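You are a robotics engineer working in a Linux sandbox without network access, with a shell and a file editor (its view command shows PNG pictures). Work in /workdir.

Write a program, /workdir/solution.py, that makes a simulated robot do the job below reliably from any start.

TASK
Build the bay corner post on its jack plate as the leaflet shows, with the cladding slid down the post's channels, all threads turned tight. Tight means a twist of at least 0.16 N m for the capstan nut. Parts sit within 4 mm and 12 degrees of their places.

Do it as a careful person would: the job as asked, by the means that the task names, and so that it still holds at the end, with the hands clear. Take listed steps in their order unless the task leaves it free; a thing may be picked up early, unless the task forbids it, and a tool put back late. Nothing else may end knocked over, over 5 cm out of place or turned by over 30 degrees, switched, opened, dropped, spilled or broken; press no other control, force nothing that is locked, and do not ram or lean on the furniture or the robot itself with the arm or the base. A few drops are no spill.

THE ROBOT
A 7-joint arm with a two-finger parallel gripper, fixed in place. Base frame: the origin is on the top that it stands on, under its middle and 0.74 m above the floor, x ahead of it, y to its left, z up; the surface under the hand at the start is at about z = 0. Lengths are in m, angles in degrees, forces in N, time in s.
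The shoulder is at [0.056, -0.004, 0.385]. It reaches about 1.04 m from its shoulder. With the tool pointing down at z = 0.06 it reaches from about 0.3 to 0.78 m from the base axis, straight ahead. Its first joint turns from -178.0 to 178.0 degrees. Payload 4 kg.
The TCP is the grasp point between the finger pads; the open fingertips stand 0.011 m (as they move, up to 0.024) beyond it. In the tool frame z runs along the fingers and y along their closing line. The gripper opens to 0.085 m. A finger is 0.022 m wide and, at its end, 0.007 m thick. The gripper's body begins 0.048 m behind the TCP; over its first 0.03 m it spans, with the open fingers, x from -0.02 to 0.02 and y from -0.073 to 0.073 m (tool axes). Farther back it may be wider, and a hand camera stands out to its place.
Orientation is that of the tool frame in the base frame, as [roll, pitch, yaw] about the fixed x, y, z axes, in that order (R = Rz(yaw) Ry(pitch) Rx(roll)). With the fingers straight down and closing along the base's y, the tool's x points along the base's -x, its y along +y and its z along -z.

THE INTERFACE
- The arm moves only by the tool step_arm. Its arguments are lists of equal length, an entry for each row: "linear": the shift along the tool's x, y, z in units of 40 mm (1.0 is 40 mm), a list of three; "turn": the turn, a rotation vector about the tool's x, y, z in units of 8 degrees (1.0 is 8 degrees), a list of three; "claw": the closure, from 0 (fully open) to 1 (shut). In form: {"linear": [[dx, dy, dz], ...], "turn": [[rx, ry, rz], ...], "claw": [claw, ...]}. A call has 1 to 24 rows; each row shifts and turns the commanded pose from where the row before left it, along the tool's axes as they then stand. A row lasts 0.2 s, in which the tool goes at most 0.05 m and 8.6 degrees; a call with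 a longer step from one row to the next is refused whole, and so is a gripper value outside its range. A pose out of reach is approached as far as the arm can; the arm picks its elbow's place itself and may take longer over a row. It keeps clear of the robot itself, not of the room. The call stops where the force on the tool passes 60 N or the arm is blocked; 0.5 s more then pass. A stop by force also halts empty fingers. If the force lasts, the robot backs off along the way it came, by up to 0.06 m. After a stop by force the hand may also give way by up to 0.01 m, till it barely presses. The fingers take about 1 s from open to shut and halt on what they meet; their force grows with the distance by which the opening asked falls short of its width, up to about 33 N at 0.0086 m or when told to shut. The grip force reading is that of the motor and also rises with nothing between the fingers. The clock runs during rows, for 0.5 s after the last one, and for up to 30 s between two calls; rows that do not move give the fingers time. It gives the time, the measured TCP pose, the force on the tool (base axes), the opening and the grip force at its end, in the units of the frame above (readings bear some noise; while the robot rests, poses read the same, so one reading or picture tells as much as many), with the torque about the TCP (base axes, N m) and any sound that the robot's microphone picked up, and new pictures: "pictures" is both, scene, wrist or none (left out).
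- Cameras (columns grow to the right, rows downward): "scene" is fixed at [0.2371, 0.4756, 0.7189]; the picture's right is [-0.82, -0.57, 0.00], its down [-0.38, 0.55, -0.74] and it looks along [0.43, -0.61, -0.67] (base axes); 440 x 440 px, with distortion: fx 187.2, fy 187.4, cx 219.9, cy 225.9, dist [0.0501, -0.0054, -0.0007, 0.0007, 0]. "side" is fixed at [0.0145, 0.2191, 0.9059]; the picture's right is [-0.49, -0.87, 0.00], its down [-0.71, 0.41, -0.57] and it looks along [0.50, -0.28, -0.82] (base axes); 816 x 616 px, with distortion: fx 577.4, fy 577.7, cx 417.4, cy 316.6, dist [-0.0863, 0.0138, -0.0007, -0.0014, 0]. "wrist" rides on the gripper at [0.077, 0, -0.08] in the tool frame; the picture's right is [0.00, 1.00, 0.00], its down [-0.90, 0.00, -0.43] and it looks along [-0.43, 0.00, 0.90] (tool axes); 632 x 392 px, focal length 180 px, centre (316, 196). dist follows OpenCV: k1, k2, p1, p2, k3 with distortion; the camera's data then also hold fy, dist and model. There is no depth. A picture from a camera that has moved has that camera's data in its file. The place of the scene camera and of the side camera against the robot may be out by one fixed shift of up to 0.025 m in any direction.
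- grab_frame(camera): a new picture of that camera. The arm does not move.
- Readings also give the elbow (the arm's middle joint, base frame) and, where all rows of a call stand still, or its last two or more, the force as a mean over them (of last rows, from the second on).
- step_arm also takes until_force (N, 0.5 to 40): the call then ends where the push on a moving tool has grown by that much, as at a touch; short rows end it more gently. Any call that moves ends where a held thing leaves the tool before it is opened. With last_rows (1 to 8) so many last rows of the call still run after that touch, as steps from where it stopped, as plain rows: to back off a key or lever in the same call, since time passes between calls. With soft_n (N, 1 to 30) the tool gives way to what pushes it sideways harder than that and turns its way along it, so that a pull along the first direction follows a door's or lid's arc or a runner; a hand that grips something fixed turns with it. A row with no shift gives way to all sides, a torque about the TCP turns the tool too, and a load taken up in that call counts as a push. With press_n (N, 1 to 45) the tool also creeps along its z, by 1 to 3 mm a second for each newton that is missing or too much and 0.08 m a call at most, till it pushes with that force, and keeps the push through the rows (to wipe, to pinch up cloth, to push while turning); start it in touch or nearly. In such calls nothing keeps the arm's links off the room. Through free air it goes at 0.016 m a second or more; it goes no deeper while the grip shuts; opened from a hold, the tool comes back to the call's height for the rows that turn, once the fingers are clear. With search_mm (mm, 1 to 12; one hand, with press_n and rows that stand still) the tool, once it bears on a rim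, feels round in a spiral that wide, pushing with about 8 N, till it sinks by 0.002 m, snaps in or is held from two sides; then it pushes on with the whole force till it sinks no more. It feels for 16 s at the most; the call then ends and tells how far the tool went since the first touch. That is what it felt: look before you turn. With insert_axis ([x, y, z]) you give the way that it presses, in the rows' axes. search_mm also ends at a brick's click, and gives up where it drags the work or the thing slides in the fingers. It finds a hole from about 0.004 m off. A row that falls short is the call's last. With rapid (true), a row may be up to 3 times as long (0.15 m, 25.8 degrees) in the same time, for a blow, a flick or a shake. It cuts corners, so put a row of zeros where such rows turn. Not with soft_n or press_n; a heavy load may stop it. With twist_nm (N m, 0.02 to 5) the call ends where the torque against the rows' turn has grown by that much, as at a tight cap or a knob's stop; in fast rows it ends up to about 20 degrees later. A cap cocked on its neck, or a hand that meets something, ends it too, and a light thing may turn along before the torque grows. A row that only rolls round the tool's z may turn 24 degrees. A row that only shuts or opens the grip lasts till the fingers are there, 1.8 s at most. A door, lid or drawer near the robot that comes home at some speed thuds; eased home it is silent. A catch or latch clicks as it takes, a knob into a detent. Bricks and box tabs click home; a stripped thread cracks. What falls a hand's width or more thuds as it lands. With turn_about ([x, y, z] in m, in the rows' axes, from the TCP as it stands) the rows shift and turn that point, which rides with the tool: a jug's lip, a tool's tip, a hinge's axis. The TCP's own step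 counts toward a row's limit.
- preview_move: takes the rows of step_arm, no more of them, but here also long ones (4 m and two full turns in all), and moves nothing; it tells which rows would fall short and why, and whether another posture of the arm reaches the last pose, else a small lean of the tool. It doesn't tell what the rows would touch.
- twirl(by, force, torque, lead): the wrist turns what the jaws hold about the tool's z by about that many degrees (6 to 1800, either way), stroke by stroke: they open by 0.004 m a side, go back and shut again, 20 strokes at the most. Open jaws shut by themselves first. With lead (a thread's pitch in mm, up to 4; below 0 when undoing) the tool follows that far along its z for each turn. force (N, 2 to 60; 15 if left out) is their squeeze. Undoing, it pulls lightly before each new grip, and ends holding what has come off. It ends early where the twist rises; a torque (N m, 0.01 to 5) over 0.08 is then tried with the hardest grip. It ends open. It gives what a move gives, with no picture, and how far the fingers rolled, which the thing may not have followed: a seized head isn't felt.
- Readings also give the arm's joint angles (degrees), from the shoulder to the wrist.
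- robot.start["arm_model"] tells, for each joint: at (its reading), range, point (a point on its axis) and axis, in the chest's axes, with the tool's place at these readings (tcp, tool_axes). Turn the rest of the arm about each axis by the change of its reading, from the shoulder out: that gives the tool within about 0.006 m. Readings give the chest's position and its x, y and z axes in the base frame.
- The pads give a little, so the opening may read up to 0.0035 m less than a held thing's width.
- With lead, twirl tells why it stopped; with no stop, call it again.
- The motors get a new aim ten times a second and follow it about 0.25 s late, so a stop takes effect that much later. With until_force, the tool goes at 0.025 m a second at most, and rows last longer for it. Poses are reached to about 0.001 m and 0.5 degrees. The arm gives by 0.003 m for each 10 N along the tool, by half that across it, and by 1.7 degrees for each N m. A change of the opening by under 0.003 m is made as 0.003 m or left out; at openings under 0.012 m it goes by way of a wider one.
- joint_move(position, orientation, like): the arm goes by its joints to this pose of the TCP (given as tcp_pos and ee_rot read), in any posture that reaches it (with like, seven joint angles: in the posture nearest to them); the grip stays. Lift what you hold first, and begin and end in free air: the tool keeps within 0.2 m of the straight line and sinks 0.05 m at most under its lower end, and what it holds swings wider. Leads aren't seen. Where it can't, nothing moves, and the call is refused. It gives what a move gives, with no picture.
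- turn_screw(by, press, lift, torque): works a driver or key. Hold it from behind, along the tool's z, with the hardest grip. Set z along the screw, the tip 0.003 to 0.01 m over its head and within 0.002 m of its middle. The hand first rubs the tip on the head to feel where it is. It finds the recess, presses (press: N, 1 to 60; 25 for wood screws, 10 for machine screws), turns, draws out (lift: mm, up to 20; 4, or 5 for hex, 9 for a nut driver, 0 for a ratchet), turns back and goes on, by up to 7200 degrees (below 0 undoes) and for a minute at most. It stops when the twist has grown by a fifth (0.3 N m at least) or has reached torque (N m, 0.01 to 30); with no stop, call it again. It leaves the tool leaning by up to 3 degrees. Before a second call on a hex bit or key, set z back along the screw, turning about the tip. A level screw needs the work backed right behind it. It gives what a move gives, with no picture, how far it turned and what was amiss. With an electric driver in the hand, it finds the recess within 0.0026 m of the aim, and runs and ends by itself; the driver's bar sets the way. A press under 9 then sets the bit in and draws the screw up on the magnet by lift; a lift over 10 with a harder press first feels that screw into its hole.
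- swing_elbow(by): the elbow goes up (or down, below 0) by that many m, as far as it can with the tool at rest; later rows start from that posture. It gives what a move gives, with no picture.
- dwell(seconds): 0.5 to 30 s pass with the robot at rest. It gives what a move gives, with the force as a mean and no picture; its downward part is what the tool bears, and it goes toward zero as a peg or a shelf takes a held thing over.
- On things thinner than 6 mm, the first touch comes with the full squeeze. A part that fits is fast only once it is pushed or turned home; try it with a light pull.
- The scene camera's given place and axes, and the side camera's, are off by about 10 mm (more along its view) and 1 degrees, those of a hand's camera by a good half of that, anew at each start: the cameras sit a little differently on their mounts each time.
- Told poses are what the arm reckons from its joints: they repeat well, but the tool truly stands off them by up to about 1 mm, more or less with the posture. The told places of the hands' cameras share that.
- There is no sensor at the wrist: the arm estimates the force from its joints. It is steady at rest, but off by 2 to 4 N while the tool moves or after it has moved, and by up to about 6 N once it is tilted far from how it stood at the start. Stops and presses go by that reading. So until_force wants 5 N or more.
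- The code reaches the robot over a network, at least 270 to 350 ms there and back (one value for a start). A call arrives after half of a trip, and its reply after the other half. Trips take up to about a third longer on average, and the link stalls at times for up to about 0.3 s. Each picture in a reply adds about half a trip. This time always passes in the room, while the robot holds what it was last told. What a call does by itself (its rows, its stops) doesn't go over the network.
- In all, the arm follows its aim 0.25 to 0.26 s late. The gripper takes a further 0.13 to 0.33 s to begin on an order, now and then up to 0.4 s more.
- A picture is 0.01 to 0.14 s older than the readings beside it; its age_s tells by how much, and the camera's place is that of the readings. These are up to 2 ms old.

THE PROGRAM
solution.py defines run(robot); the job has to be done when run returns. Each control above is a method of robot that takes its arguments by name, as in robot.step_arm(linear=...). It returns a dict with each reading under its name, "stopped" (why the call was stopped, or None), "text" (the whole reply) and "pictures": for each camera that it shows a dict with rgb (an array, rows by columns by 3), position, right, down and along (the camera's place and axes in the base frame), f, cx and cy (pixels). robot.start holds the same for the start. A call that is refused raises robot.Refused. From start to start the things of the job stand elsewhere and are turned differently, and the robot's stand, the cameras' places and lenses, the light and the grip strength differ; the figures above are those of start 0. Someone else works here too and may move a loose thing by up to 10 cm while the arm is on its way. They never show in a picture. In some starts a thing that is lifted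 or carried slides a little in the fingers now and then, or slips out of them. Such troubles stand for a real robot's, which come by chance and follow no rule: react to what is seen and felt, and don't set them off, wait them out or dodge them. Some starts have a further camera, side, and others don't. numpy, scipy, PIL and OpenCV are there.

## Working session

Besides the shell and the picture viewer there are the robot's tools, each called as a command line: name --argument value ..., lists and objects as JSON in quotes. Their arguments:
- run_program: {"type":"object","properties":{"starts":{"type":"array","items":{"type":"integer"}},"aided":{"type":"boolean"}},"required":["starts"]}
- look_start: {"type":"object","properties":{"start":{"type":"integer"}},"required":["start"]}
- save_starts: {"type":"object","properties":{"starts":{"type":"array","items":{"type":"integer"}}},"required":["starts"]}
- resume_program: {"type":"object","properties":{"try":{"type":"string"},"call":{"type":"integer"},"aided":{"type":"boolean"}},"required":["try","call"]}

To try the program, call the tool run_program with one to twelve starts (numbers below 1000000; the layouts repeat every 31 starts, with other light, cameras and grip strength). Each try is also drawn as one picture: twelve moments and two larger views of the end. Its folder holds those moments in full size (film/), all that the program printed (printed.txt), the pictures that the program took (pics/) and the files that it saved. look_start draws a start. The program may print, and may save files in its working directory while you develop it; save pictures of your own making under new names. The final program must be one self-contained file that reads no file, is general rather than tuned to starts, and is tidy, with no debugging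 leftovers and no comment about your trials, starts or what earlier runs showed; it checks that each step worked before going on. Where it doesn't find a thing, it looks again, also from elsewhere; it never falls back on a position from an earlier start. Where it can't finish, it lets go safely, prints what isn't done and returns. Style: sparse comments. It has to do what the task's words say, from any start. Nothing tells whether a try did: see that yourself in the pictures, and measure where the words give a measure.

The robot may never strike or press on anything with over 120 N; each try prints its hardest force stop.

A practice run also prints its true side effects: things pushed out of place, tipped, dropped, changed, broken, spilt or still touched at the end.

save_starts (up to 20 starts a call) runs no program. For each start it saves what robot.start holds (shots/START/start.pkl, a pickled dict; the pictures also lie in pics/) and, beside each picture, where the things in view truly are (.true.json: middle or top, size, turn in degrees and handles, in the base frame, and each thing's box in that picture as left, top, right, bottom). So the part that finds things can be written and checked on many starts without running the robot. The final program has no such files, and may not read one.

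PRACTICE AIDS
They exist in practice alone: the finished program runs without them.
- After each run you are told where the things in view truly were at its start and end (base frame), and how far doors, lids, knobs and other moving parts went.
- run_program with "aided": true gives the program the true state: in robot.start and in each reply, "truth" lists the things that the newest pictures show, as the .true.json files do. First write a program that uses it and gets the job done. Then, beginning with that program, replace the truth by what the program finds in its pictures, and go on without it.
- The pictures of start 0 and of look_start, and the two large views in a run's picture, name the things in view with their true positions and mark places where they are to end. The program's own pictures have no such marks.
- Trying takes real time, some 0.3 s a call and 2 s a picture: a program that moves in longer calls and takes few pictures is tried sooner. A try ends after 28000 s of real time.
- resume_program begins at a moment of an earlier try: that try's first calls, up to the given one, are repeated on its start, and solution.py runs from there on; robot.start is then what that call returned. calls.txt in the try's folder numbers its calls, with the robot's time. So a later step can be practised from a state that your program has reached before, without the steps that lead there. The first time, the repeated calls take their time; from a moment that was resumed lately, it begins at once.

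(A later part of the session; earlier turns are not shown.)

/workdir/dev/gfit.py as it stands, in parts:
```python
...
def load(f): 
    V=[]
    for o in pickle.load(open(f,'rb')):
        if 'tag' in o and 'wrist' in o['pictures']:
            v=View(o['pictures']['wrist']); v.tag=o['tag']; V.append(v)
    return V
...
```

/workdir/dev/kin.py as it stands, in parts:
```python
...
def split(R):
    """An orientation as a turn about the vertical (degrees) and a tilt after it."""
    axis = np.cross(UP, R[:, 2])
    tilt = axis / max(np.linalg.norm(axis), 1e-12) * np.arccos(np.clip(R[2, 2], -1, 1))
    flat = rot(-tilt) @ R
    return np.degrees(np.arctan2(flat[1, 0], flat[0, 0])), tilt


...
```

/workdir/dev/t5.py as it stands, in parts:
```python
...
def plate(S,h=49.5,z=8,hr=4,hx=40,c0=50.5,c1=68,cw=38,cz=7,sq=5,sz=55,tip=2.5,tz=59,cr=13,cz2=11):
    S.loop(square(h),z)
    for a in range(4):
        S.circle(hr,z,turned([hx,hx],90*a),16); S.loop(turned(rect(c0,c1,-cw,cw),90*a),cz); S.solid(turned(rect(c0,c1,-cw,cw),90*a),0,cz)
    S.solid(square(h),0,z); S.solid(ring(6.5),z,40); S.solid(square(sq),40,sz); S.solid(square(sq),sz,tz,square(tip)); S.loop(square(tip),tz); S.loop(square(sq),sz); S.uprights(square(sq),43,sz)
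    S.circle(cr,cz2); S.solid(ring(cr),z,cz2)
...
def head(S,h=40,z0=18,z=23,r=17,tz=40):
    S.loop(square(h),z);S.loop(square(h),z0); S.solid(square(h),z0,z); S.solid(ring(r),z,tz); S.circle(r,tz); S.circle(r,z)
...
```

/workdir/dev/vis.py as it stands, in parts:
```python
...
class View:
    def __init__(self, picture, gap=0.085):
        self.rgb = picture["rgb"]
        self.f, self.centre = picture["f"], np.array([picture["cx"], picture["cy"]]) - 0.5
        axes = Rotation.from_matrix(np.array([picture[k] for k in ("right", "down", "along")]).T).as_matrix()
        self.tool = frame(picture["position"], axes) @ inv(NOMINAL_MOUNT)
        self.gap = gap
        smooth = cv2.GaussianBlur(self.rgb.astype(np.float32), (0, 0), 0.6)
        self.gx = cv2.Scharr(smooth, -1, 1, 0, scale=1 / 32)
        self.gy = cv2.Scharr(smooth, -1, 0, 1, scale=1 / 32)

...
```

View /workdir/dev/v.jpg

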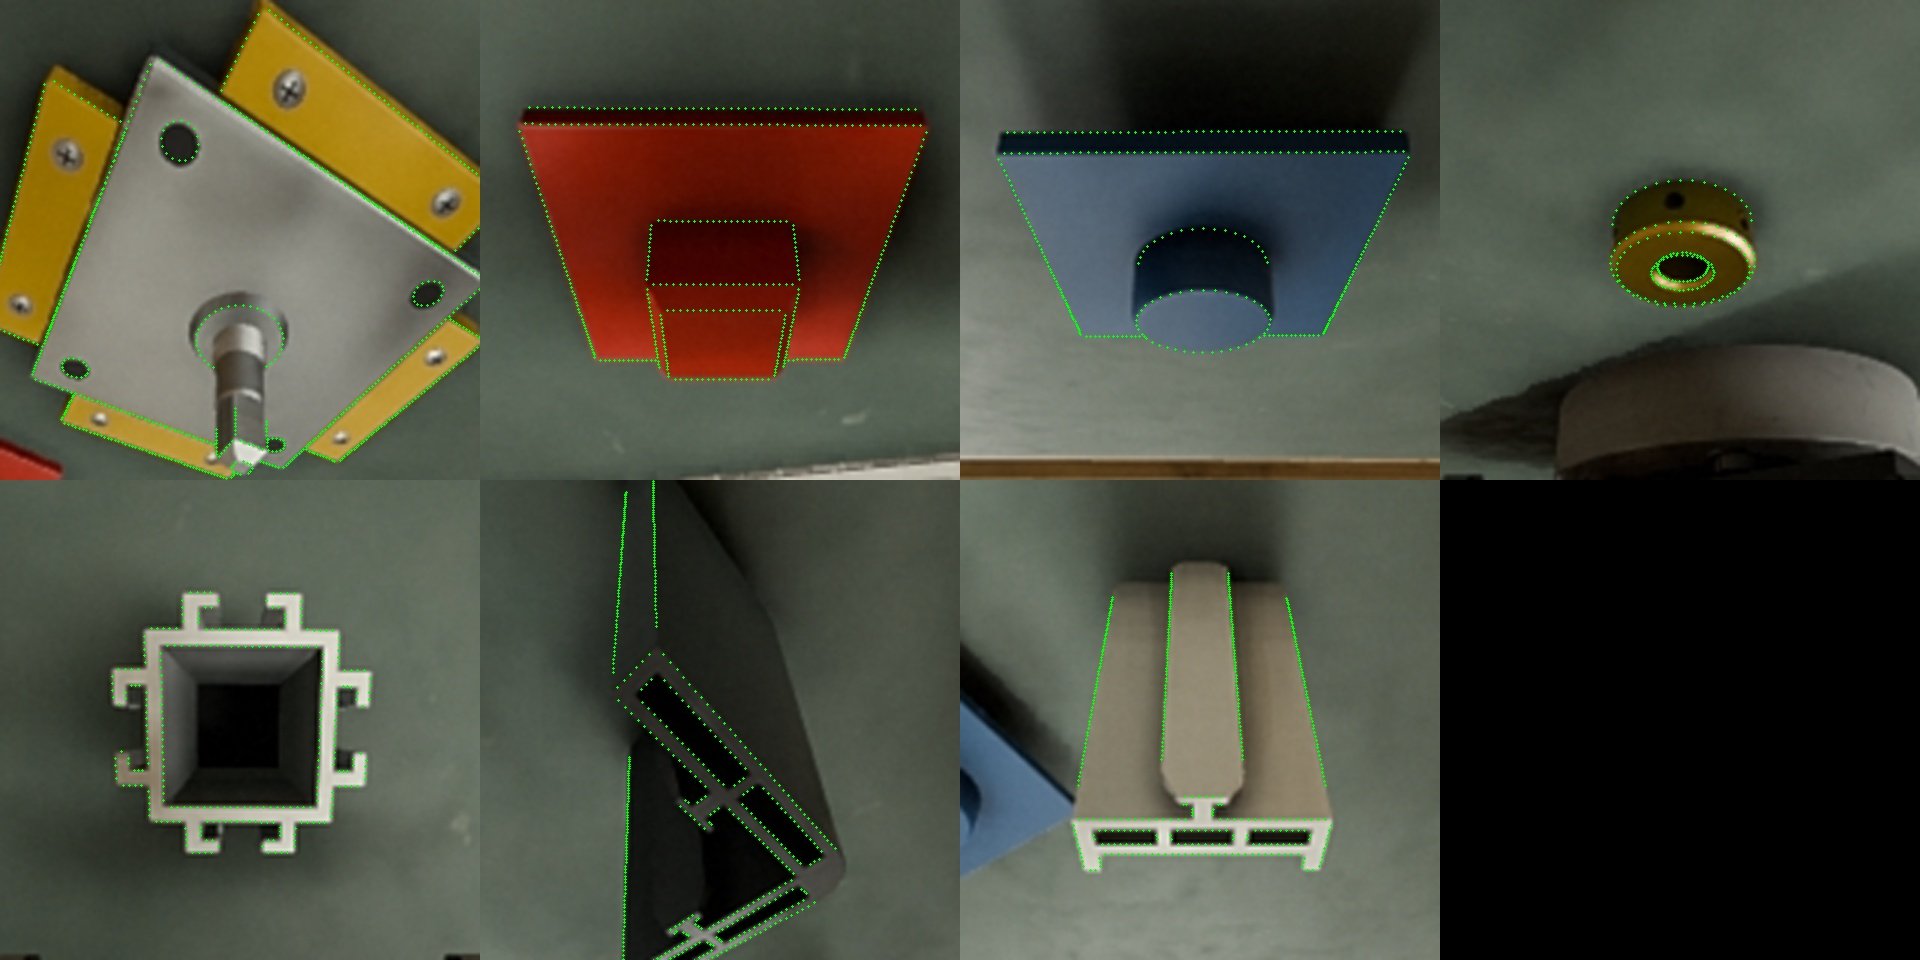

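```bash
mkdir -p /workdir/src; cd /workdir/src; cat > a_geometry.py <<'E'
"""Builds the bay corner post on its jack plate: nut, washer, foot, post, cover, adaptors, head.

Everything is located with the wrist camera, by fitting edge models of the parts to its pictures.
Poses are 4x4 matrices in metres; angles are in degrees.
"""
import itertools
from functools import lru_cache

import cv2
import numpy as np
from scipy.spatial import ConvexHull
from scipy.spatial.transform import Rotation

MM = 0.001
UP = np.array([0.0, 0.0, 1.0])
FLIP = np.diag([1.0, -1.0, -1.0])


class Trouble(Exception):
    pass


# ---------------------------------------------------------------- geometry

def rot(degrees):
    return cv2.Rodrigues(np.radians(np.asarray(degrees, float)))[0]


def rotvec(R):
    return np.degrees(Rotation.from_matrix(R).as_rotvec())


def rot_z(degrees):
    return rot([0, 0, degrees])


def frame(p=(0, 0, 0), R=np.eye(3)):
    T = np.eye(4)
    T[:3, :3], T[:3, 3] = R, p
    return T


def inv(T):
    return frame(-T[:3, :3].T @ T[:3, 3], T[:3, :3].T)


def apply(T, points):
    return np.asarray(points) @ T[:3, :3].T + T[:3, 3]


def shifted(T, by):
    return frame(by) @ T


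def raised(T, by):
    return shifted(T, UP * by)


def spun(T, degrees):
    return T @ frame(R=rot_z(degrees))


def nudge(x):
    """A small motion from three shifts in mm and three turns in degrees."""
    return frame(np.asarray(x[:3]) * MM, rot(x[3:6]))


def norm(v):
    return np.linalg.norm(v, axis=-1)


def wrap(degrees, period=360.0):
    return (degrees + period / 2) % period - period / 2


def polar(r, degrees, z=0.0):
    return np.array([r * np.cos(np.radians(degrees)), r * np.sin(np.radians(degrees)), z])


def bearing(v):
    return np.degrees(np.arctan2(v[1], v[0]))


def tilt(T):
    return np.degrees(np.arccos(np.clip(T[2, 2], -1, 1)))


def apart(A, B):
    return norm(A[:3, 3] - B[:3, 3]), norm(rotvec(A[:3, :3].T @ B[:3, :3]))


def between(A, B, step, turn=8.0):
    """Poses on the straight way from A to B, without A."""
    shift, spin = B[:3, 3] - A[:3, 3], rotvec(A[:3, :3].T @ B[:3, :3])
    n = int(max(1, np.ceil(norm(shift) / step), np.ceil(norm(spin) / turn)))
    return [frame(A[:3, 3] + s * shift, A[:3, :3] @ rot(s * spin)) for s in np.arange(1, n + 1) / n]


def hand_pose(p, heading, lean=0.0):
    """Fingers down, the camera's side towards heading, the fingers leaning that way."""
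    return frame(p, rot_z(heading) @ rot([0, -lean, 0]) @ FLIP)


def rect(x0, x1, y0, y1):
    return np.array([[x0, y0], [x1, y0], [x1, y1], [x0, y1]], float)


def square(half):
    return rect(-half, half, -half, half)


def disc(r, n=16):
    return np.array([polar(r, a)[:2] for a in np.arange(n) * 360 / n])


def at_z(poly, z):
    return np.c_[poly, np.full(len(poly), float(z))]


def turned(poly, degrees):
    return np.asarray(poly, float) @ rot_z(degrees)[:2, :2].T


E
cat > b_shapes.py <<'E'
# ---------------------------------------------------------------- shapes

class Shape:
    """Edges to look for, and convex solids that hide and block. Built in mm, kept in m."""

    def __init__(self, spacing=1.5):
        self.spacing = spacing
        self.points, self.tangents = np.zeros((0, 3)), np.zeros((0, 3))
        self.solids, self.corners, self.skin = [], np.zeros((0, 3)), np.zeros((0, 3))

    def add(self, points, tangents):
        self.points = np.r_[self.points, points * MM]
        self.tangents = np.r_[self.tangents, np.broadcast_to(tangents, points.shape)]

    def line(self, a, b, sparse=1.0):
        a, b = np.array(a, float), np.array(b, float)
        length = norm(b - a) - 1.6
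        if length > 0:
            n = max(1, round(length / self.spacing / sparse))
            way = (b - a) / norm(b - a)
            self.add(a + np.outer(0.8 + (np.arange(n) + 0.5) / n * length, way), way)

    def path(self, poly, z):
        corners = at_z(poly, z)
        for a, b in zip(corners, corners[1:]):
            self.line(a, b)

    def loop(self, poly, z):
        self.path(np.r_[poly, poly[:1]], z)

    def circle(self, r, z, centre=(0, 0)):
        rim = disc(1, max(12, int(2 * np.pi * r / self.spacing)))
        self.add(at_z(rim * r + centre, z), at_z(turned(rim, 90), 0))

    def uprights(self, poly, z0, z1):
        for x, y in poly:
            self.line([x, y, z0], [x, y, z1], sparse=2.5)

    def solid(self, poly, z0, z1, top=None):
        self.hull(np.r_[at_z(poly, z0), at_z(poly if top is None else top, z1)])

    def hull(self, corners):
        corners = np.asarray(corners) * MM
        hull = ConvexHull(corners)
        self.solids.append(np.unique(hull.equations.round(7), axis=0))
        self.corners = np.r_[self.corners, corners]
        sides = {tuple(sorted(pair)) for face in hull.simplices for pair in itertools.combinations(face, 2)}
        skin = np.concatenate([np.linspace(corners[i], corners[j], 2 + int(norm(corners[i] - corners[j]) / 0.012))
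                               for i, j in sides])
        self.skin = np.r_[self.skin, skin[np.unique(np.round(skin / 0.004), axis=0, return_index=True)[1]]]

    @property
    def middle(self):
        return (self.corners.min(0) + self.corners.max(0)) / 2

    def distance(self, points):
        """A lower bound of each point's distance from the solids; negative inside."""
        return np.min([(points @ s[:, :3].T + s[:, 3]).max(1) for s in self.solids], axis=0)

    def hides(self, points, eye, grow=-0.0001):
        hidden = np.zeros(len(points), bool)
        for s in self.solids:
            a = points @ s[:, :3].T + s[:, 3] - grow
            b = s[:, :3] @ eye + s[:, 3] - grow
            t = a / np.where(np.abs(a - b) < 1e-12, 1e-12, a - b)
            enter = np.where(a > 0, np.where(b > 0, 2, t), 0).max(1)
            leave = np.where((a <= 0) & (b > 0), t, 1).min(1)
            hidden |= enter < leave
        return hidden


def plate_shape():
    s = Shape(2.0)
    s.loop(square(49.8), 7.7)
    s.solid(square(50), 0, 7.7)
    for side in range(0, 360, 90):
        s.circle(4, 8, turned([39, 39], side))
        s.path(turned([[52, -35.5], [67.5, -35.5], [67.5, 35.5], [52, 35.5]], side), 7)
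        s.solid(turned(rect(50.5, 67.5, -35.5, 35.5), side), 0, 7)
    s.solid(disc(7, 8), 8, 59)
    return s


def nut_shape():
    s = Shape()
    for r, z in ((22, 16.2), (22, 1.5), (9.7, 18), (7.8, 16.2)):
        s.circle(r, z)
    s.solid(disc(22, 24), 1.5, 16.2)
    return s


def washer_shape():
    s = Shape()
    for r, z in ((18, 7.3), (18, 0.7), (8.5, 7.7)):
        s.circle(r, z)
    s.solid(disc(18, 24), 0.7, 7.3)
    return s


def foot_shape():
    s = Shape()
    for half, z in ((40, 0), (40, 5), (16.5, 25), (13.5, 30)):
        s.loop(square(half), z)
    s.solid(square(40), 0, 5)
    s.solid(square(16.5), 5, 25)
    s.solid(square(16.5), 25, 30, square(13.5))
    return s


def head_shape():
    s = Shape()
    s.loop(square(40), 18)
    s.loop(square(40), 23)
    s.circle(16.8, 39.7)
    s.solid(square(16.5), 0, 18)
    s.solid(square(40), 18, 23)
    s.solid(disc(16.8), 23, 39.7)
    return s


def post_shape():
    s = Shape()
    half = [[20, 9], [24.5, 9], [24.5, 5], [27, 5], [27, 12], [20, 12], [20, 20]]
    face = np.r_[np.multiply(half[::-1], [1, -1]), half]
    s.loop(square(17), 110)
    s.solid(square(20), 0, 110)
    for side in range(0, 360, 90):
        s.path(turned(face, side), 110)
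        s.path(turned(face, side), 0)
        s.uprights(turned([[27, 12], [27, -12], [27, 5], [27, -5], [20, 20]], side), 0, 110)
        for sign in (1, -1):
            s.solid(turned(rect(20, 27, 9 * sign, 12 * sign), side), 0, 110)
            s.solid(turned(rect(24.5, 27, 5 * sign, 9 * sign), side), 0, 110)
    return s


def add_rib(s, side):
    """The T-rib of a cladding part, tapered at both ends; the frame is the post's."""
    tip = turned([[27.5, 2], [23, 2], [23, 5], [21.5, 5], [21.5, -5], [23, -5], [23, -2], [27.5, -2]], side)
    s.path(tip, 110)
    s.path(tip, 0)
    s.uprights(turned([[20.6, 8.4], [20.6, -8.4]], side), 6, 104)
    end, full = turned(rect(21.5, 23, -5, 5), side), turned(rect(20.6, 23.9, -8.4, 8.4), side)
    s.hull(np.r_[at_z(end, 0), at_z(full, 6), at_z(full, 104), at_z(end, 110)])
    s.solid(turned(rect(23, 27.5, -2, 2), side), 0, 110)


def adaptor_shape():
    s = Shape()
    half = [[27.5, 2], [27.5, 27], [43, 27], [43, 23.5], [37.5, 23.5]]
    for z in (0, 110):
        s.path(np.r_[half, np.multiply(half[::-1], [1, -1])], z)
        for y0, y1 in ((-23.3, -9.7), (-6.9, 6.9), (9.7, 23.3)):
            s.loop(rect(30.2, 34.8, y0, y1), z)
    s.uprights(rect(27.5, 43, -27, 27), 0, 110)
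    s.solid(rect(27.5, 37.5, -27, 27), 0, 110)
    s.solid(rect(37.5, 43, 23.5, 27), 0, 110)
    s.solid(rect(37.5, 43, -27, -23.5), 0, 110)
    add_rib(s, 0)
    return s


def cover_shape():
    s = Shape()
    for side, mirror in ((0, np.eye(2)), (90, np.eye(2)[::-1])):
        for z in (0, 110):
            s.path([[27.5, 27.5], [27.5, 2]] @ mirror, z)
            s.path([[27.5, -2], [27.5, -27], [37.5, -27], [37.5, 27.5]] @ mirror, z)
            s.loop(rect(30, 35, -24.2, 0) @ mirror, z)
            s.loop(rect(30, 35, 2.5, 26.5) @ mirror, z)
        s.uprights([[27.5, -27], [37.5, -27]] @ mirror, 0, 110)
        s.solid(rect(27.5, 37.5, -27, 27.5) @ mirror, 0, 110)
        add_rib(s, side)
    s.solid(np.r_[[[0, 0]], disc(10)[:5]] + 27.5, 0, 110)
    return s


def leaflet_shape():
    s = Shape(6.0)
    face = [[-210, 0, 4], [210, 0, 4], [210, 150, 264], [-210, 150, 264]]
    for a, b in zip(face, face[1:] + face[:1]):
        s.line(a, b)
    s.hull(face + [[x, y, 0] for x in (-210, 210) for y in (0, 193)])
    return s


def finger_reach(gap):
    """How far the fingertips stand beyond the TCP at this opening."""
    return 0.011 + np.sqrt(0.0571**2 - (gap / 2 - 0.005) ** 2) - np.sqrt(0.0571**2 - 0.0375**2)


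@lru_cache(None)
def hand_shape(gap_mm):
    s = Shape()
    y, tip = gap_mm / 2, finger_reach(gap_mm * MM) / MM
    for sign in (1, -1):
        s.solid(rect(-11, 11, sign * y, sign * (y + 9)), tip - 38, tip, rect(-11, 11, sign * y, sign * (y + 7)))
        s.solid(rect(-20, 20, sign * 5, sign * max(y + 33, 62)), -100, tip - 36,
                rect(-20, 20, sign * (y + 1), sign * (y + 33)))
    s.solid(rect(-20, 20, -45, 45), -90, -48)
    s.solid(disc(44, 10), -200, -82)
    s.solid(rect(40, 102, -18, 18), -128, -80)
    s.solid(rect(-60, -35, -20, 20), -132, -82)
    s.solid(rect(30, 80, -48, 48), -185, -132)
    return s


SHAPES = {"plate": plate_shape(), "nut": nut_shape(), "washer": washer_shape(), "foot": foot_shape(),
          "post": post_shape(), "cover": cover_shape(), "adaptor": adaptor_shape(), "head": head_shape(),
          "leaflet": leaflet_shape()}
PERIOD = {"plate": 90, "nut": 0, "washer": 0, "foot": 90, "post": 90, "cover": 360, "adaptor": 360, "head": 90,
          "leaflet": 360}


class Thing:
    def __init__(self, kind, pose):
        self.kind, self.pose = kind, pose
        self.shape = SHAPES[kind]

    @property
    def middle(self):
        return apply(self.pose, self.shape.middle)

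    @property
    def corners(self):
        return apply(self.pose, self.shape.corners)


E
cat > c_arm.py <<'E'
# ---------------------------------------------------------------- arm

class Kinematics:
    UPPER, FORE, HAND = 0.4208, 0.3143, 0.3095

    def __init__(self, start):
        model = start["arm_model"]
        chest = frame(start["chest position"], np.array(start["chest axes"]).T)
        self.at, self.range = np.array(model["at"], float), np.array(model["range"], float)
        self.points = apply(chest, model["point"])
        self.axes = np.array(model["axis"]) @ chest[:3, :3].T
        self.axes /= norm(self.axes)[:, None]
        self.tool = chest @ frame(model["tcp"], rot(rotvec(np.array(model["tool_axes"]).T)))
        self.shoulder = np.r_[self.points[0, :2], self.points[1, 2]]

    def forward(self, q):
        """The tool's pose, and a point on each joint's axis."""
        T, points = np.eye(4), []
        for p, axis, turn in zip(self.points, self.axes, q - self.at):
            points.append(apply(T, p))
            R = rot(axis * turn)
            T = T @ frame(p - R @ p, R)
        return T @ self.tool, np.array(points)

    def solve(self, T, spare=5.0):
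        """Joint angles for a tool pose, with the elbow as high as the joints' ranges allow; or None."""
        d = T[:3, 3] - self.HAND * T[:3, 2] - self.shoulder
        a, b, c = self.UPPER, self.FORE, norm(d)
        if not 0.2 < c < a + b - 0.008:
            return None
        lift = np.degrees(np.arccos(d[2] / c) - np.arccos((a * a + c * c - b * b) / (2 * a * c)))
        bend = 180 - np.degrees(np.arccos((a * a + b * b - c * c) / (2 * a * b)))
        for swivel in (0, 8, -8, 16, -16, 24, -24):
            upper = rot(d / c * swivel) @ rot_z(bearing(d)) @ rot([0, lift, 0])
            wrist = (upper @ rot([0, bend, 0])).T @ T[:3, :3] @ rot_z(180)
            q = np.r_[self.angles(upper, bearing(d)), bend, self.angles(wrist, 0)] * [1, 1, -1, 1, -1, 1, -1]
            if np.all((q > self.range[:, 0] + spare) & (q < self.range[:, 1] - spare)):
                return q
        return None

    @staticmethod
    def angles(R, near):
        """R as turns about z, y and z, the first within a quarter turn of near."""
        first = near + (wrap(bearing(R[:, 2]) - near, 180) if norm(R[:2, 2]) > 0.02 else 0)
        rest = rot_z(-first) @ R
        return first, np.degrees(np.arctan2(rest[0, 2], rest[2, 2])), np.degrees(np.arctan2(rest[1, 0], rest[1, 1]))


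class Arm:
    def __init__(self, robot):
        self.robot, self.kin = robot, Kinematics(robot.start)
        self.claw = 0.0
        self.read(robot.start)

    def read(self, reply, aim=None):
        self.reply, self.stopped = reply, reply["stopped"]
        self.pose = frame(reply["tcp_pos"], Rotation.from_euler("xyz", reply["ee_rot"], degrees=True).as_matrix())
        self.joints, self.gap = np.array(reply["joint angles"], float), reply["finger_gap"]
        self.force = np.array(reply["wrist_force"])
        on_aim = aim is not None and not self.stopped and np.all(np.less(apart(aim, self.pose), (0.003, 1.5)))
        self.aim = aim if on_aim else self.pose

    def follow(self, poses, **options):
        """Runs through the poses; False if the arm was stopped."""
        for i in range(0, len(poses), 24):
            chain = [self.aim] + poses[i:i + 24]
            steps = [inv(a) @ b for a, b in zip(chain, chain[1:])]
            self.read(self.robot.step_arm(linear=[(s[:3, 3] / 0.04).tolist() for s in steps],
                                          turn=[(rotvec(s[:3, :3]) / 8).tolist() for s in steps],
                                          claw=[self.claw] * len(steps), **options), chain[-1])
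            if self.stopped:
                return False
        return True

    def line(self, T, step=0.03, **options):
        return self.follow(between(self.aim, T, step), **options)

    def settle(self, T, point=(0, 0, 0), within=0.0004):
        """Trims the aim until this point of the tool truly stands where T puts it."""
        for _ in range(4):
            miss = apply(T, point) - apply(self.pose, point)
            if norm(miss[:2]) < within and abs(miss[2]) < 2 * within and apart(T, self.pose)[1] < 0.5:
                return
            fix = T @ inv(self.pose) if apart(T, self.pose)[1] > 0.35 else frame(miss)
            self.line(between(self.aim, fix @ self.aim, 0.04)[0])

    def swing(self, T, q):
        angles = Rotation.from_matrix(T[:3, :3]).as_euler("xyz", degrees=True)
        self.read(self.robot.joint_move(position=T[:3, 3].tolist(), orientation=angles.tolist(), like=q.tolist()), T)
        return not self.stopped

    def open_to(self, gap):
        self.claw = float(np.clip(1 - gap / 0.085, 0, 1))
        self.follow([self.aim])


E
cat > d_eye.py <<'E'
# ---------------------------------------------------------------- camera

NOMINAL_MOUNT = frame([0.0768, 0.0, -0.0805], rot([0, -25.49, 0]) @ rot_z(90))


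def sample(image, uv, how=cv2.INTER_LINEAR):
    uv = uv.astype(np.float32)
    return cv2.remap(image, uv[..., 0], uv[..., 1], how)


class View:
    """A wrist picture with the tool's pose and what the hand hides in it."""

    def __init__(self, picture, gap):
        self.rgb = cv2.GaussianBlur(picture["rgb"].astype(np.float32), (0, 0), 0.6)
        self.f, self.centre = picture["f"], np.array([picture["cx"], picture["cy"]]) - 0.5
        self.size = np.array(self.rgb.shape[1::-1])
        axes = np.array([picture[k] for k in ("right", "down", "along")]).T
        self.tool = frame(picture["position"], rot(rotvec(axes))) @ inv(NOMINAL_MOUNT)
        self.hand = hand_shape(round(gap / MM))
        self.gx, self.gy = (cv2.Scharr(self.rgb, -1, dx, 1 - dx, scale=1 / 32) for dx in (1, 0))
        self.grain = max(0.5, np.median(norm(self.gx[:len(self.gx) // 2])))
        xx, yy, xy = ((a * b).sum(2) for a, b in ((self.gx, self.gx), (self.gy, self.gy), (self.gx, self.gy)))
        self.field = np.dstack([xx - yy, 2 * xy]) / (xx + yy + (3 * self.grain + 1.5) ** 2)[..., None]

    def pixels(self, points):
        return self.centre + self.f * points[..., :2] / np.maximum(points[..., 2:], 1e-3)

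    def edges(self, uv, normal, reach):
        """Along each normal: the offset of the likeliest edge, its weight and its signed contrast."""
        offsets = np.arange(-reach - 0.5, reach + 0.51, 0.25)
        at = uv[:, None] + normal[:, None] * offsets[:, None]
        slope = (sample(self.gx, at, cv2.INTER_CUBIC) * normal[:, None, :1]
                 + sample(self.gy, at, cv2.INTER_CUBIC) * normal[:, None, 1:])
        g = norm(slope)
        inner = g[:, 2:-2]
        merit = ((inner >= g[:, 1:-3]) & (inner > g[:, 3:-1])) * np.sqrt(inner) * np.exp(-0.7 * (offsets[2:-2] / reach) ** 2)
        rows, k = np.arange(len(uv)), merit.argmax(1) + 2
        low, top, high = g[rows, k - 2], g[rows, k], g[rows, k + 2]
        offset = offsets[k] + np.clip(0.25 * (high - low) / np.maximum(2 * top - low - high, 1e-6), -0.25, 0.25)
        weight = (merit.max(1) > 0) * top**2 / (top**2 + (4 * self.grain + 2) ** 2)
        contrast = slope[rows, k].sum(1) / (sample(self.rgb, at[rows, k][:, None])[:, 0].sum(1) + 10)
        return offset, weight, np.clip(3 * contrast, -1, 1)


class Sight:
    """The edge points of a shape that one view can see."""

    def __init__(self, view, camera, shape, pose, others=()):
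        self.view, self.shape = view, shape
        T = inv(camera) @ pose
        uv = view.pixels(apply(T, shape.points))
        along = view.pixels(apply(T, shape.points + shape.tangents * MM)) - uv
        keep = np.nonzero(np.all((uv > 4) & (uv < view.size - 5), axis=1) & (apply(T, shape.points)[:, 2] > 0.02)
                          & (norm(along) > 0.2 * view.f * MM / norm(apply(T, shape.middle))))[0]
        blockers = [(shape, pose, -0.0001), (view.hand, view.tool, 0.0015)]
        for blocker, where, grow in blockers + [(t.shape, t.pose, -0.0001) for t in others]:
            if len(keep):
                local = inv(where)
                keep = keep[~blocker.hides(apply(local @ pose, shape.points[keep]), apply(local, camera[:3, 3]), grow)]
        self.points, self.tangents = shape.points[keep], shape.tangents[keep]

    def __len__(self):
        return len(self.points)

    def project(self, T):
        uv = self.view.pixels(apply(T, self.points))
        along = self.view.pixels(apply(T, self.points + self.tangents * MM)) - uv
        return uv, along[:, ::-1] * [-1, 1] / (norm(along)[:, None] + 1e-9)

    def match(self, T, reach):
        uv, self.normal = self.project(T)
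        offset, self.weight, self.contrast = self.view.edges(uv, self.normal, reach)
        self.found = uv + self.normal * offset[:, None]

    def misses(self, T, bleed):
        """Pixels from the found edges; bright faces bleed a little over their outline."""
        return ((self.view.pixels(apply(T, self.points)) - self.found) * self.normal).sum(1) - bleed * self.contrast


def adjust(sights, place, sigma, reaches):
    """Robust least squares on edges. place(x) gives the shape's pose in each camera; x has the prior 0 +- sigma."""
    sigma = np.r_[sigma, 0.15]
    x = np.zeros(len(sigma))

    def misses(x):
        return np.concatenate([s.misses(T, 0.2 + x[-1]) for s, T in zip(sights, place(x))])

    for reach in reaches:
        for s, T in zip(sights, place(x)):
            s.match(T, reach)
        weight = np.concatenate([s.weight for s in sights])
        r = misses(x)
        J = np.array([(misses(x + 0.01 * e) - r) / 0.01 for e in np.eye(len(x))]).T
        dx = np.zeros(len(x))
        for _ in range(5):
            w = weight / (1 + ((r + J @ dx) / (0.3 * reach)) ** 2) ** 2 / 0.5**2
            H = J.T @ (J * w[:, None]) + np.diag(sigma**-2.0)
            dx = -np.linalg.solve(H, J.T @ (w * r) + x / sigma**2)
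        x = x + dx
    return x, np.mean(weight * np.exp(-(misses(x) / 0.6) ** 2))


class Eye:
    def __init__(self):
        self.mount = NOMINAL_MOUNT

    def camera(self, view):
        return view.tool @ self.mount

    def sights(self, shape, pose, views, others):
        sights = [Sight(v, self.camera(v), shape, pose, others) for v in views]
        return [s for s in sights if len(s) >= 12]

    def fit(self, shape, pose, views, sigma, others=(), reaches=(3, 2, 1.5, 1.2, 1.2), pivot=None):
        """The pose that suits the views best, and the share of its edges that were found."""
        sights = self.sights(shape, pose, views, others)
        if not sights:
            return pose, 0.0
        pivot = frame(shape.middle if pivot is None else pivot)
        cameras = [inv(self.camera(s.view)) for s in sights]

        def moved(x):
            return pose @ pivot @ nudge(x) @ inv(pivot)

        x, quality = adjust(sights, lambda x: [c @ moved(x) for c in cameras], sigma, reaches)
        return moved(x), quality

    def search(self, shape, poses, views, span, step, others=(), axes=((1, 0, 0), (0, 1, 0))):
        """Tries each pose on a grid of shifts; gives the best placing and its score."""
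        ticks = np.arange(-round(span / step), round(span / step) + 1) * step
        shifts = np.array(list(itertools.product(ticks, ticks))) @ np.array(axes, float)
        best = (poses[0], -1.0)
        for pose in poses:
            total, count = np.zeros(len(shifts)), 0
            for s in self.sights(shape, pose, views, others):
                T = inv(self.camera(s.view))
                every = slice(None, None, 1 + len(s) // 160)
                normal = s.project(T @ pose)[1][every]
                points = apply(T @ pose, s.points[every]).astype(np.float32)
                field = sample(s.view.field, s.view.pixels(points + (shifts @ T[:3, :3].T).astype(np.float32)[:, None]))
                total += field[..., 0] @ (normal[:, 0] ** 2 - normal[:, 1] ** 2) + field[..., 1] @ (2 * normal.prod(1))
                count += len(normal)
            if count and total.max() / (count + 20) > best[1]:
                best = (shifted(pose, shifts[total.argmax()]), total.max() / (count + 20))
        return best

    def calibrate(self, plate, views, others=()):
        """Finds how the camera sits on the hand, from views of the plate at several headings and heights."""
        seen = []
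        for view in views:
            turns = [spun(plate.pose, a) for a in (-4, -2, 0, 2, 4)]
            pose, _ = self.search(plate.shape, turns, [view], 0.024, 0.0015, others)
            pose, quality = self.fit(plate.shape, pose, [view], [5, 5, 8, 1, 1, 3], others, (4, 3, 2, 1.5, 1.2))
            if quality > 0.3:
                seen.append((view, inv(self.camera(view)) @ pose))
        if len(seen) < 4:
            return False

        def place(x):
            pose = plate.pose @ nudge([x[6], x[7], 0, 0, 0, x[8]])
            return [inv(v.tool @ nudge(x[9 + 6 * i:]) @ NOMINAL_MOUNT @ nudge(x)) @ pose for i, (v, _) in enumerate(seen)]

        def corners(poses):
            return np.concatenate([v.pixels(apply(T, plate.shape.corners[:8])).ravel() for (v, _), T in zip(seen, poses)])

        sigma = np.r_[8, 8, 8, 1, 1, 1, 20, 20, 5, np.tile([0.2, 0.2, 0.3, 0.03, 0.03, 0.03], len(seen))]
        x = np.zeros(len(sigma))
        for _ in range(3):
            r = corners(place(x)) - corners([T for _, T in seen])
            J = np.array([(corners(place(x + 0.01 * e)) - corners(place(x))) / 0.01 for e in np.eye(len(x))]).T
            x -= np.linalg.solve(J.T @ J / 0.3**2 + np.diag(sigma**-2.0), J.T @ r / 0.3**2 + x / sigma**2)
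        sights = [Sight(v, v.tool @ NOMINAL_MOUNT @ nudge(x), plate.shape, inv(inv(v.tool @ NOMINAL_MOUNT @ nudge(x))) @ T, others)
                  for v, T in seen]
        x[9:] = 0
        dx, quality = adjust(sights, lambda d: place(x + d[:-1]), sigma, (2, 1.5, 1.2, 1.2))
        x += dx[:-1]
        self.mount = NOMINAL_MOUNT @ nudge(x)
        plate.pose = plate.pose @ nudge([x[6], x[7], 0, 0, 0, x[8]])
        self.last = x, dx[-1], quality
        return quality > 0.3


E
cd /workdir; cat > dev/dbg.py <<'E'
import pickle, time
np.set_printoptions(precision=2,suppress=True,linewidth=220)
class Spy:
    def __init__(s,r): s.r=r; s.start=r.start; s.Refused=r.Refused; s.log=[('start',{},r.start)]; s.n=0
    def __getattr__(s,k):
        def f(**kw):
            o=getattr(s.r,k)(**kw); s.n+=1; s.log.append((k,kw,o))
            return o
        return f
    def save(s): pickle.dump(s.log,open('log.pkl','wb'))
def show(a,tag=''):
    o=a.reply
    extra=[l for l in o['text'].split('\n') if l.split(':')[0] not in ('time','tcp_pos','ee_rot','wrist_force','wrist_torque','finger_gap','grasp_force','joint angles','elbow',"joints allow a turn about the tool's z of",'chest position','chest axes')]
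    print('#%d'%a.robot.n,tag,'t',o['time'],'p',np.array(o['tcp_pos'])*1000,'F',o['wrist_force'],'T',o['wrist_torque'],'gap',o['finger_gap'],o['grasp_force'],'q3,7',o['joint angles'][2],o['joint angles'][6],extra or '')
def ps(T): return '%s tilt %s yaw %.2f'%(T[:3,3]*1000,np.degrees(T[:2,2]),bearing(T[:3,0]))
NAMES={'jack plate':'plate','capstan nut':'nut','thrust washer':'washer','post foot':'foot','corner post':'post','corner cover':'cover','frame adaptor':'adaptor','post head':'head','leaflet':'leaflet'}
def true_things(truth):
    out=[]
    for t in truth:
        k=NAMES.get(t['name'])
        if k is None: continue
        m=SHAPES[k].middle
        out.append(Thing(k,frame([*t['centre'][:2],t['foot_top_z'][0]],rot_z(t['yaw']))@frame([-m[0],-m[1],0])))
    return out
E
cat > dev/lib.py <<'E'
import glob,sys
for f in sorted(glob.glob('/workdir/src/[a-z]_*.py'))+['/workdir/dev/dbg.py']:
    exec(compile(open(f).read(),f,'exec'))
def overlay(eye,things,v,k=4,r=85,gamma=.7,c=None):
    uvs=[]
    for t in things:
        s=Sight(v,eye.camera(v),t.shape,t.pose,[o for o in things if o is not t]); uvs.append(v.pixels(apply(inv(eye.camera(v))@t.pose,s.points)))
    if c is None: c=(uvs[0].max(0)+uvs[0].min(0))/2 if len(uvs[0]) else np.array([316,196])
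    c=np.clip(np.array(c).astype(int),r,[632-r,392-r])
    im=(255*(v.rgb[c[1]-r:c[1]+r,c[0]-r:c[0]+r,::-1]/255)**gamma).astype(np.uint8)
    im=cv2.resize(im,None,fx=k,fy=k,interpolation=cv2.INTER_CUBIC).copy()
    for uv,col in zip(uvs,[(0,255,0),(255,0,255),(255,255,0),(0,128,255)]*5):
        for p in (uv-c+r+.5)*k-.5: cv2.circle(im,tuple(np.round(p).astype(int).tolist()),1,col,-1)
    return im
def tile(ims,n,f='/workdir/dev/v.jpg'):
    ims=list(ims)
    while len(ims)%n: ims.append(ims[0]*0)
    cv2.imwrite(f,np.vstack([np.hstack(ims[i:i+n]) for i in range(0,len(ims),n)]))
E
cat > dev/t6.py <<'E'
from lib import *
L=pickle.load(open('runs/006_start3/log.pkl','rb'))
K=Kinematics(L[0])
for p,h,l in (((.5,0,.1),178,0),((.5,.2,.1),100,20),((.9,.3,.02),20,38),((.175,-.09,.02),-30,-25),((.33,0,.02),40,0),((.3,0.3,.3),-135,0)):
    T=hand_pose(p,h,l); q=K.solve(T); print(q,apart(T,K.forward(q)[0]))
V=[]
for o in L:
    if 'tag' in o: v=View(o['pictures']['wrist'],.085); v.tag=o['tag']; V.append(v)
th=true_things(L[0]['truth']); T={t.kind:t for t in th}
e=Eye(); t=time.time(); print(e.calibrate(T['plate'],V[1:9]),time.time()-t); print(e.last[0][:9],e.last[1:],e.last[0][9:].reshape(-1,6))
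for k in ('foot','post','cover','adaptor','head','nut'):
    for j,v in enumerate(V):
        if v.tag!=k or j in (26,27): continue
        t=time.time(); p,s=e.search(T[k].shape,[spun(T[k].pose,a) for a in (-3,0,3)],[v],.01,.001); t1=time.time()
        p,q=e.fit(T[k].shape,p,[v],[3,3,1,.1,.1,3]); print(k,ps(inv(T[k].pose)@p),'%.2f %.2f'%(s,q),'%.2f %.2f'%(t1-t,time.time()-t1))
print({k:(len(s.points),len(s.skin)) for k,s in SHAPES.items()},len(hand_shape(85).skin))
E
cd dev; python3 t6.py
```

```text
[ -7.71  44.61 -11.41 107.98  16.65  29.01 162.88] (np.float64(0.002886764937635061), np.float64(0.013101412569681798))
[ 11.81  48.3   -0.   102.34 -37.14  34.49 120.05] (np.float64(0.0013447625036723408), np.float64(0.015534492043919833))
[19.57 87.32 -0.   29.24 -0.62 25.44  0.9 ] (np.float64(0.0013331072539861516), np.float64(0.014206593648125702))
[-34.23  58.68  -0.   136.71  10.64   9.72  -6.65] (np.float64(0.0013734512522799054), np.float64(0.015162360838907518))
[  0.02  53.26   0.   139.09  -0.   -12.35  39.98] (np.float64(0.0014073496381456201), np.float64(0.016579890253843876))
[ 33.94  18.3  -22.5  107.08   8.31  56.21 164.95] (np.float64(0.005098517763953596), np.float64(0.013035392828879432))
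False 0.07094264030456543Traceback (most recent call last):
  File "/workdir/dev/t6.py", line 10, in <module>
    e=Eye(); t=time.time(); print(e.calibrate(T['plate'],V[1:9]),time.time()-t); print(e.last[0][:9],e.last[1:],e.last[0][9:].reshape(-1,6))
                                                                                       ^^^^^^
AttributeError: 'Eye' object has no attribute 'last'
```

```bash
cd /workdir; python3 - <<'E'
import re
s=open('src/b_shapes.py').read()
s=s.replace("def hand_shape(gap_mm):","def hand_shape(gap_mm, with_camera=True):").replace("    s.solid(rect(40, 102, -18, 18), -128, -80)\n","").replace("    s.solid(rect(30, 80, -48, 48), -185, -132)\n","    if with_camera:\n        s.solid(rect(40, 102, -18, 18), -128, -80)\n        s.solid(rect(30, 80, -48, 48), -185, -132)\n")
open('src/b_shapes.py','w').write(s)
s=open('src/d_eye.py').read()
s=s.replace("hand_shape(round(gap / MM))","hand_shape(round(gap / MM), False)").replace("inv(inv(v.tool @ NOMINAL_MOUNT @ nudge(x))) @ T","v.tool @ NOMINAL_MOUNT @ nudge(x) @ T")
open('src/d_eye.py','w').write(s)
E
cd dev; python3 t6.py | tail -n +7
```

```text
True 0.5780694484710693
[-1.39 -1.34 -3.67  0.26  0.1   0.42 -0.13 -1.07 -0.49] (np.float64(0.0018804598768325134), np.float64(0.7946377633018693)) [[-0.28 -0.   -0.08  0.   -0.01  0.  ]
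 [ 0.27 -0.06 -0.19 -0.    0.01 -0.01]
 [-0.03  0.22 -0.25 -0.01 -0.01  0.01]
 [-0.66 -0.2  -0.15  0.01 -0.03  0.  ]
 [ 0.37 -0.01  0.55 -0.01  0.02  0.  ]
 [-0.34  0.02 -0.04 -0.   -0.01 -0.01]
 [-0.01  0.18 -0.16 -0.    0.    0.  ]
 [ 0.69 -0.15  0.33  0.01  0.03  0.  ]]
foot [0.03 0.68 0.8 ] tilt [-0.03 -0.05] yaw -0.84 0.73 0.77 0.01 0.01
foot [-0.14  0.44  0.41] tilt [-0.    0.08] yaw -0.65 0.77 0.79 0.01 0.01
foot [0.14 0.54 0.92] tilt [ 0.1  -0.05] yaw -0.89 0.77 0.87 0.01 0.01
foot [-0.25 -0.03  0.94] tilt [ 0.01 -0.05] yaw -0.79 0.78 0.84 0.01 0.01
post [-0.06  0.14  0.68] tilt [0.01 0.02] yaw -0.68 0.69 0.84 0.01 0.01
post [-1.03 -0.16  1.24] tilt [0.   0.03] yaw -0.64 0.70 0.84 0.01 0.01
post [-0.61 -0.84  0.82] tilt [0.   0.09] yaw -0.70 0.72 0.84 0.01 0.01
post [ 0.21 -0.23  0.75] tilt [-0.04  0.  ] yaw -0.74 0.76 0.87 0.01 0.01
post [ 0.44 -0.82  0.82] tilt [-0.04  0.22] yaw -0.86 0.68 0.80 0.02 0.01
cover [-0.27  0.02 -0.07] tilt [0.04 0.01] yaw -0.86 0.75 0.75 0.01 0.01
cover [-1.21 -0.56  0.23] tilt [0.06 0.07] yaw -0.78 0.64 0.68 0.01 0.01
cover [-0.55 -1.   -0.11] tilt [-0.05  0.01] yaw -0.72 0.70 0.77 0.01 0.01
cover [ 0.09 -0.73 -0.4 ] tilt [0.   0.02] yaw -0.77 0.68 0.71 0.01 0.01
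cover [-0.53  0.14  0.02] tilt [-0.02 -0.11] yaw -0.65 0.66 0.71 0.01 0.01
cover [-1.31 -1.08  0.28] tilt [ 0.11 -0.03] yaw -0.56 0.62 0.60 0.01 0.01
cover [ 0.17 -0.27  0.19] tilt [-0.08  0.06] yaw -0.83 0.65 0.65 0.01 0.01
cover [-0.29 -1.5  -0.13] tilt [0.08 0.09] yaw -0.81 0.61 0.66 0.01 0.01
adaptor [ 1.01 -0.61  0.98] tilt [ 0.   -0.02] yaw -0.34 0.75 0.91 0.01 0.01
adaptor [-0.2  -0.17  0.6 ] tilt [-0.08 -0.03] yaw -0.32 0.78 0.90 0.01 0.01
adaptor [ 1.59 -0.58  0.65] tilt [-0.03  0.13] yaw -0.44 0.78 0.86 0.01 0.01
adaptor [0.86 0.42 0.83] tilt [-0.15 -0.02] yaw -0.30 0.78 0.85 0.01 0.01
head [-0.12  0.25  0.49] tilt [-0.11  0.04] yaw -0.02 0.70 0.66 0.01 0.01
head [0.12 0.74 0.71] tilt [-0.05 -0.04] yaw -0.26 0.75 0.83 0.01 0.01
head [ 0.28  0.55 -0.81] tilt [0.05 0.  ] yaw -0.15 0.74 0.71 0.01 0.01
nut [-0.78 -0.37  0.74] tilt [-0.01  0.01] yaw -0.00 0.70 0.79 0.01 0.01
nut [-0.42 -0.2   1.04] tilt [ 0.01 -0.01] yaw -0.00 0.72 0.80 0.01 0.01
{'plate': (440, 376), 'nut': (256, 148), 'washer': (185, 88), 'foot': (568, 158), 'post': (1028, 912), 'cover': (832, 460), 'adaptor': (488, 302), 'head': (486, 232), 'leaflet': (240, 422)} 955
```

```bash
cd /workdir/dev; cat > t7.py <<'E'
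from lib import *
import json
def pr(c,P):
    d=np.asarray(P,float)-c['position']; z=np.maximum(d@c['along'],1e-3); x=d@c['right']/z; y=d@c['down']/z
    r=np.minimum(x*x+y*y,4); k=c['dist']; f=1+k[0]*r+k[1]*r*r
    return np.stack([c['cx']+c['f']*x*f,c['cy']+c['fy']*y*f],-1)
S=[pickle.load(open(f'../shots/{s}/start.pkl','rb')) for s in range(40)]
def med(fn):
    ims=[]
    for s,d in enumerate(S):
        P=fn(s)
        if P is None: continue
        c=d['pictures']['side']; uv=pr(c,P); im=sample(c['rgb'].astype(np.float32),uv)
        im[(uv[...,0]<0)|(uv[...,1]<0)|(uv[...,0]>815)|(uv[...,1]>615)]=np.nan; ims.append(im)
    return np.nan_to_num(np.nanmedian(ims,0))[...,::-1].astype(np.uint8).copy()
out=[]
X,Y=np.meshgrid(np.arange(-.25,.25,.001),np.arange(.25,-.25,-.001))
for z in (0,.07,.1):
    im=med(lambda s:np.stack([X,Y,X*0+z],-1))
    for a in range(0,500,50):
        for b in range(0,500,50): cv2.drawMarker(im,(a,b),(0,0,255),0,5)
    out.append(im)
X,Y=np.meshgrid(np.arange(-.75,.75,.003)[:500],np.arange(.75,-.75,-.003)[:500])
PL={}
for s in range(40):
    for f in glob.glob(f'../shots/{s}/pics/*.true.json'):
        for t in true_things(json.load(open(f))['things']):
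            if t.kind=='plate': PL[s%31]=t.pose
for z in (0,.08,.3):
    im=med(lambda s:apply(PL[s%31],np.stack([X,Y,X*0+z],-1)) if s%31 in PL else None)
    for a in range(50,500,100):
        for b in range(50,500,100): cv2.drawMarker(im,(a,b),(0,0,255),0,5)
    out.append(im)
tile(out,3)
for s in sorted(PL): print(s,inv(PL[s])[:2,3],end='; ')
E
python3 t7.py 2>/dev/null
```

```text
0 [-0.4  -0.31]; 1 [-0.45  0.14]; 2 [-0.4  -0.31]; 3 [ 0.2  -0.31]; 4 [ 0.45 -0.31]; 5 [-0.4  -0.31]; 6 [ 0.55 -0.21]; 7 [ 0.45 -0.31]; 8 [ 0.5  -0.26]; 10 [-0.3  -0.31]; 12 [-0.4  -0.21]; 16 [ 0.4  -0.31]; 18 [ 0.2  -0.31]; 19 [-0.45 -0.26]; 20 [ 0.55 -0.16]; 22 [-0.5  -0.31]; 23 [-0.45  0.14]; 24 [ 0.3  -0.31]; 25 [ 0.4  -0.31]; 26 [-0.4  -0.31]; 27 [-0.4   0.09]; 30 [-0.3  -0.31]; 
```

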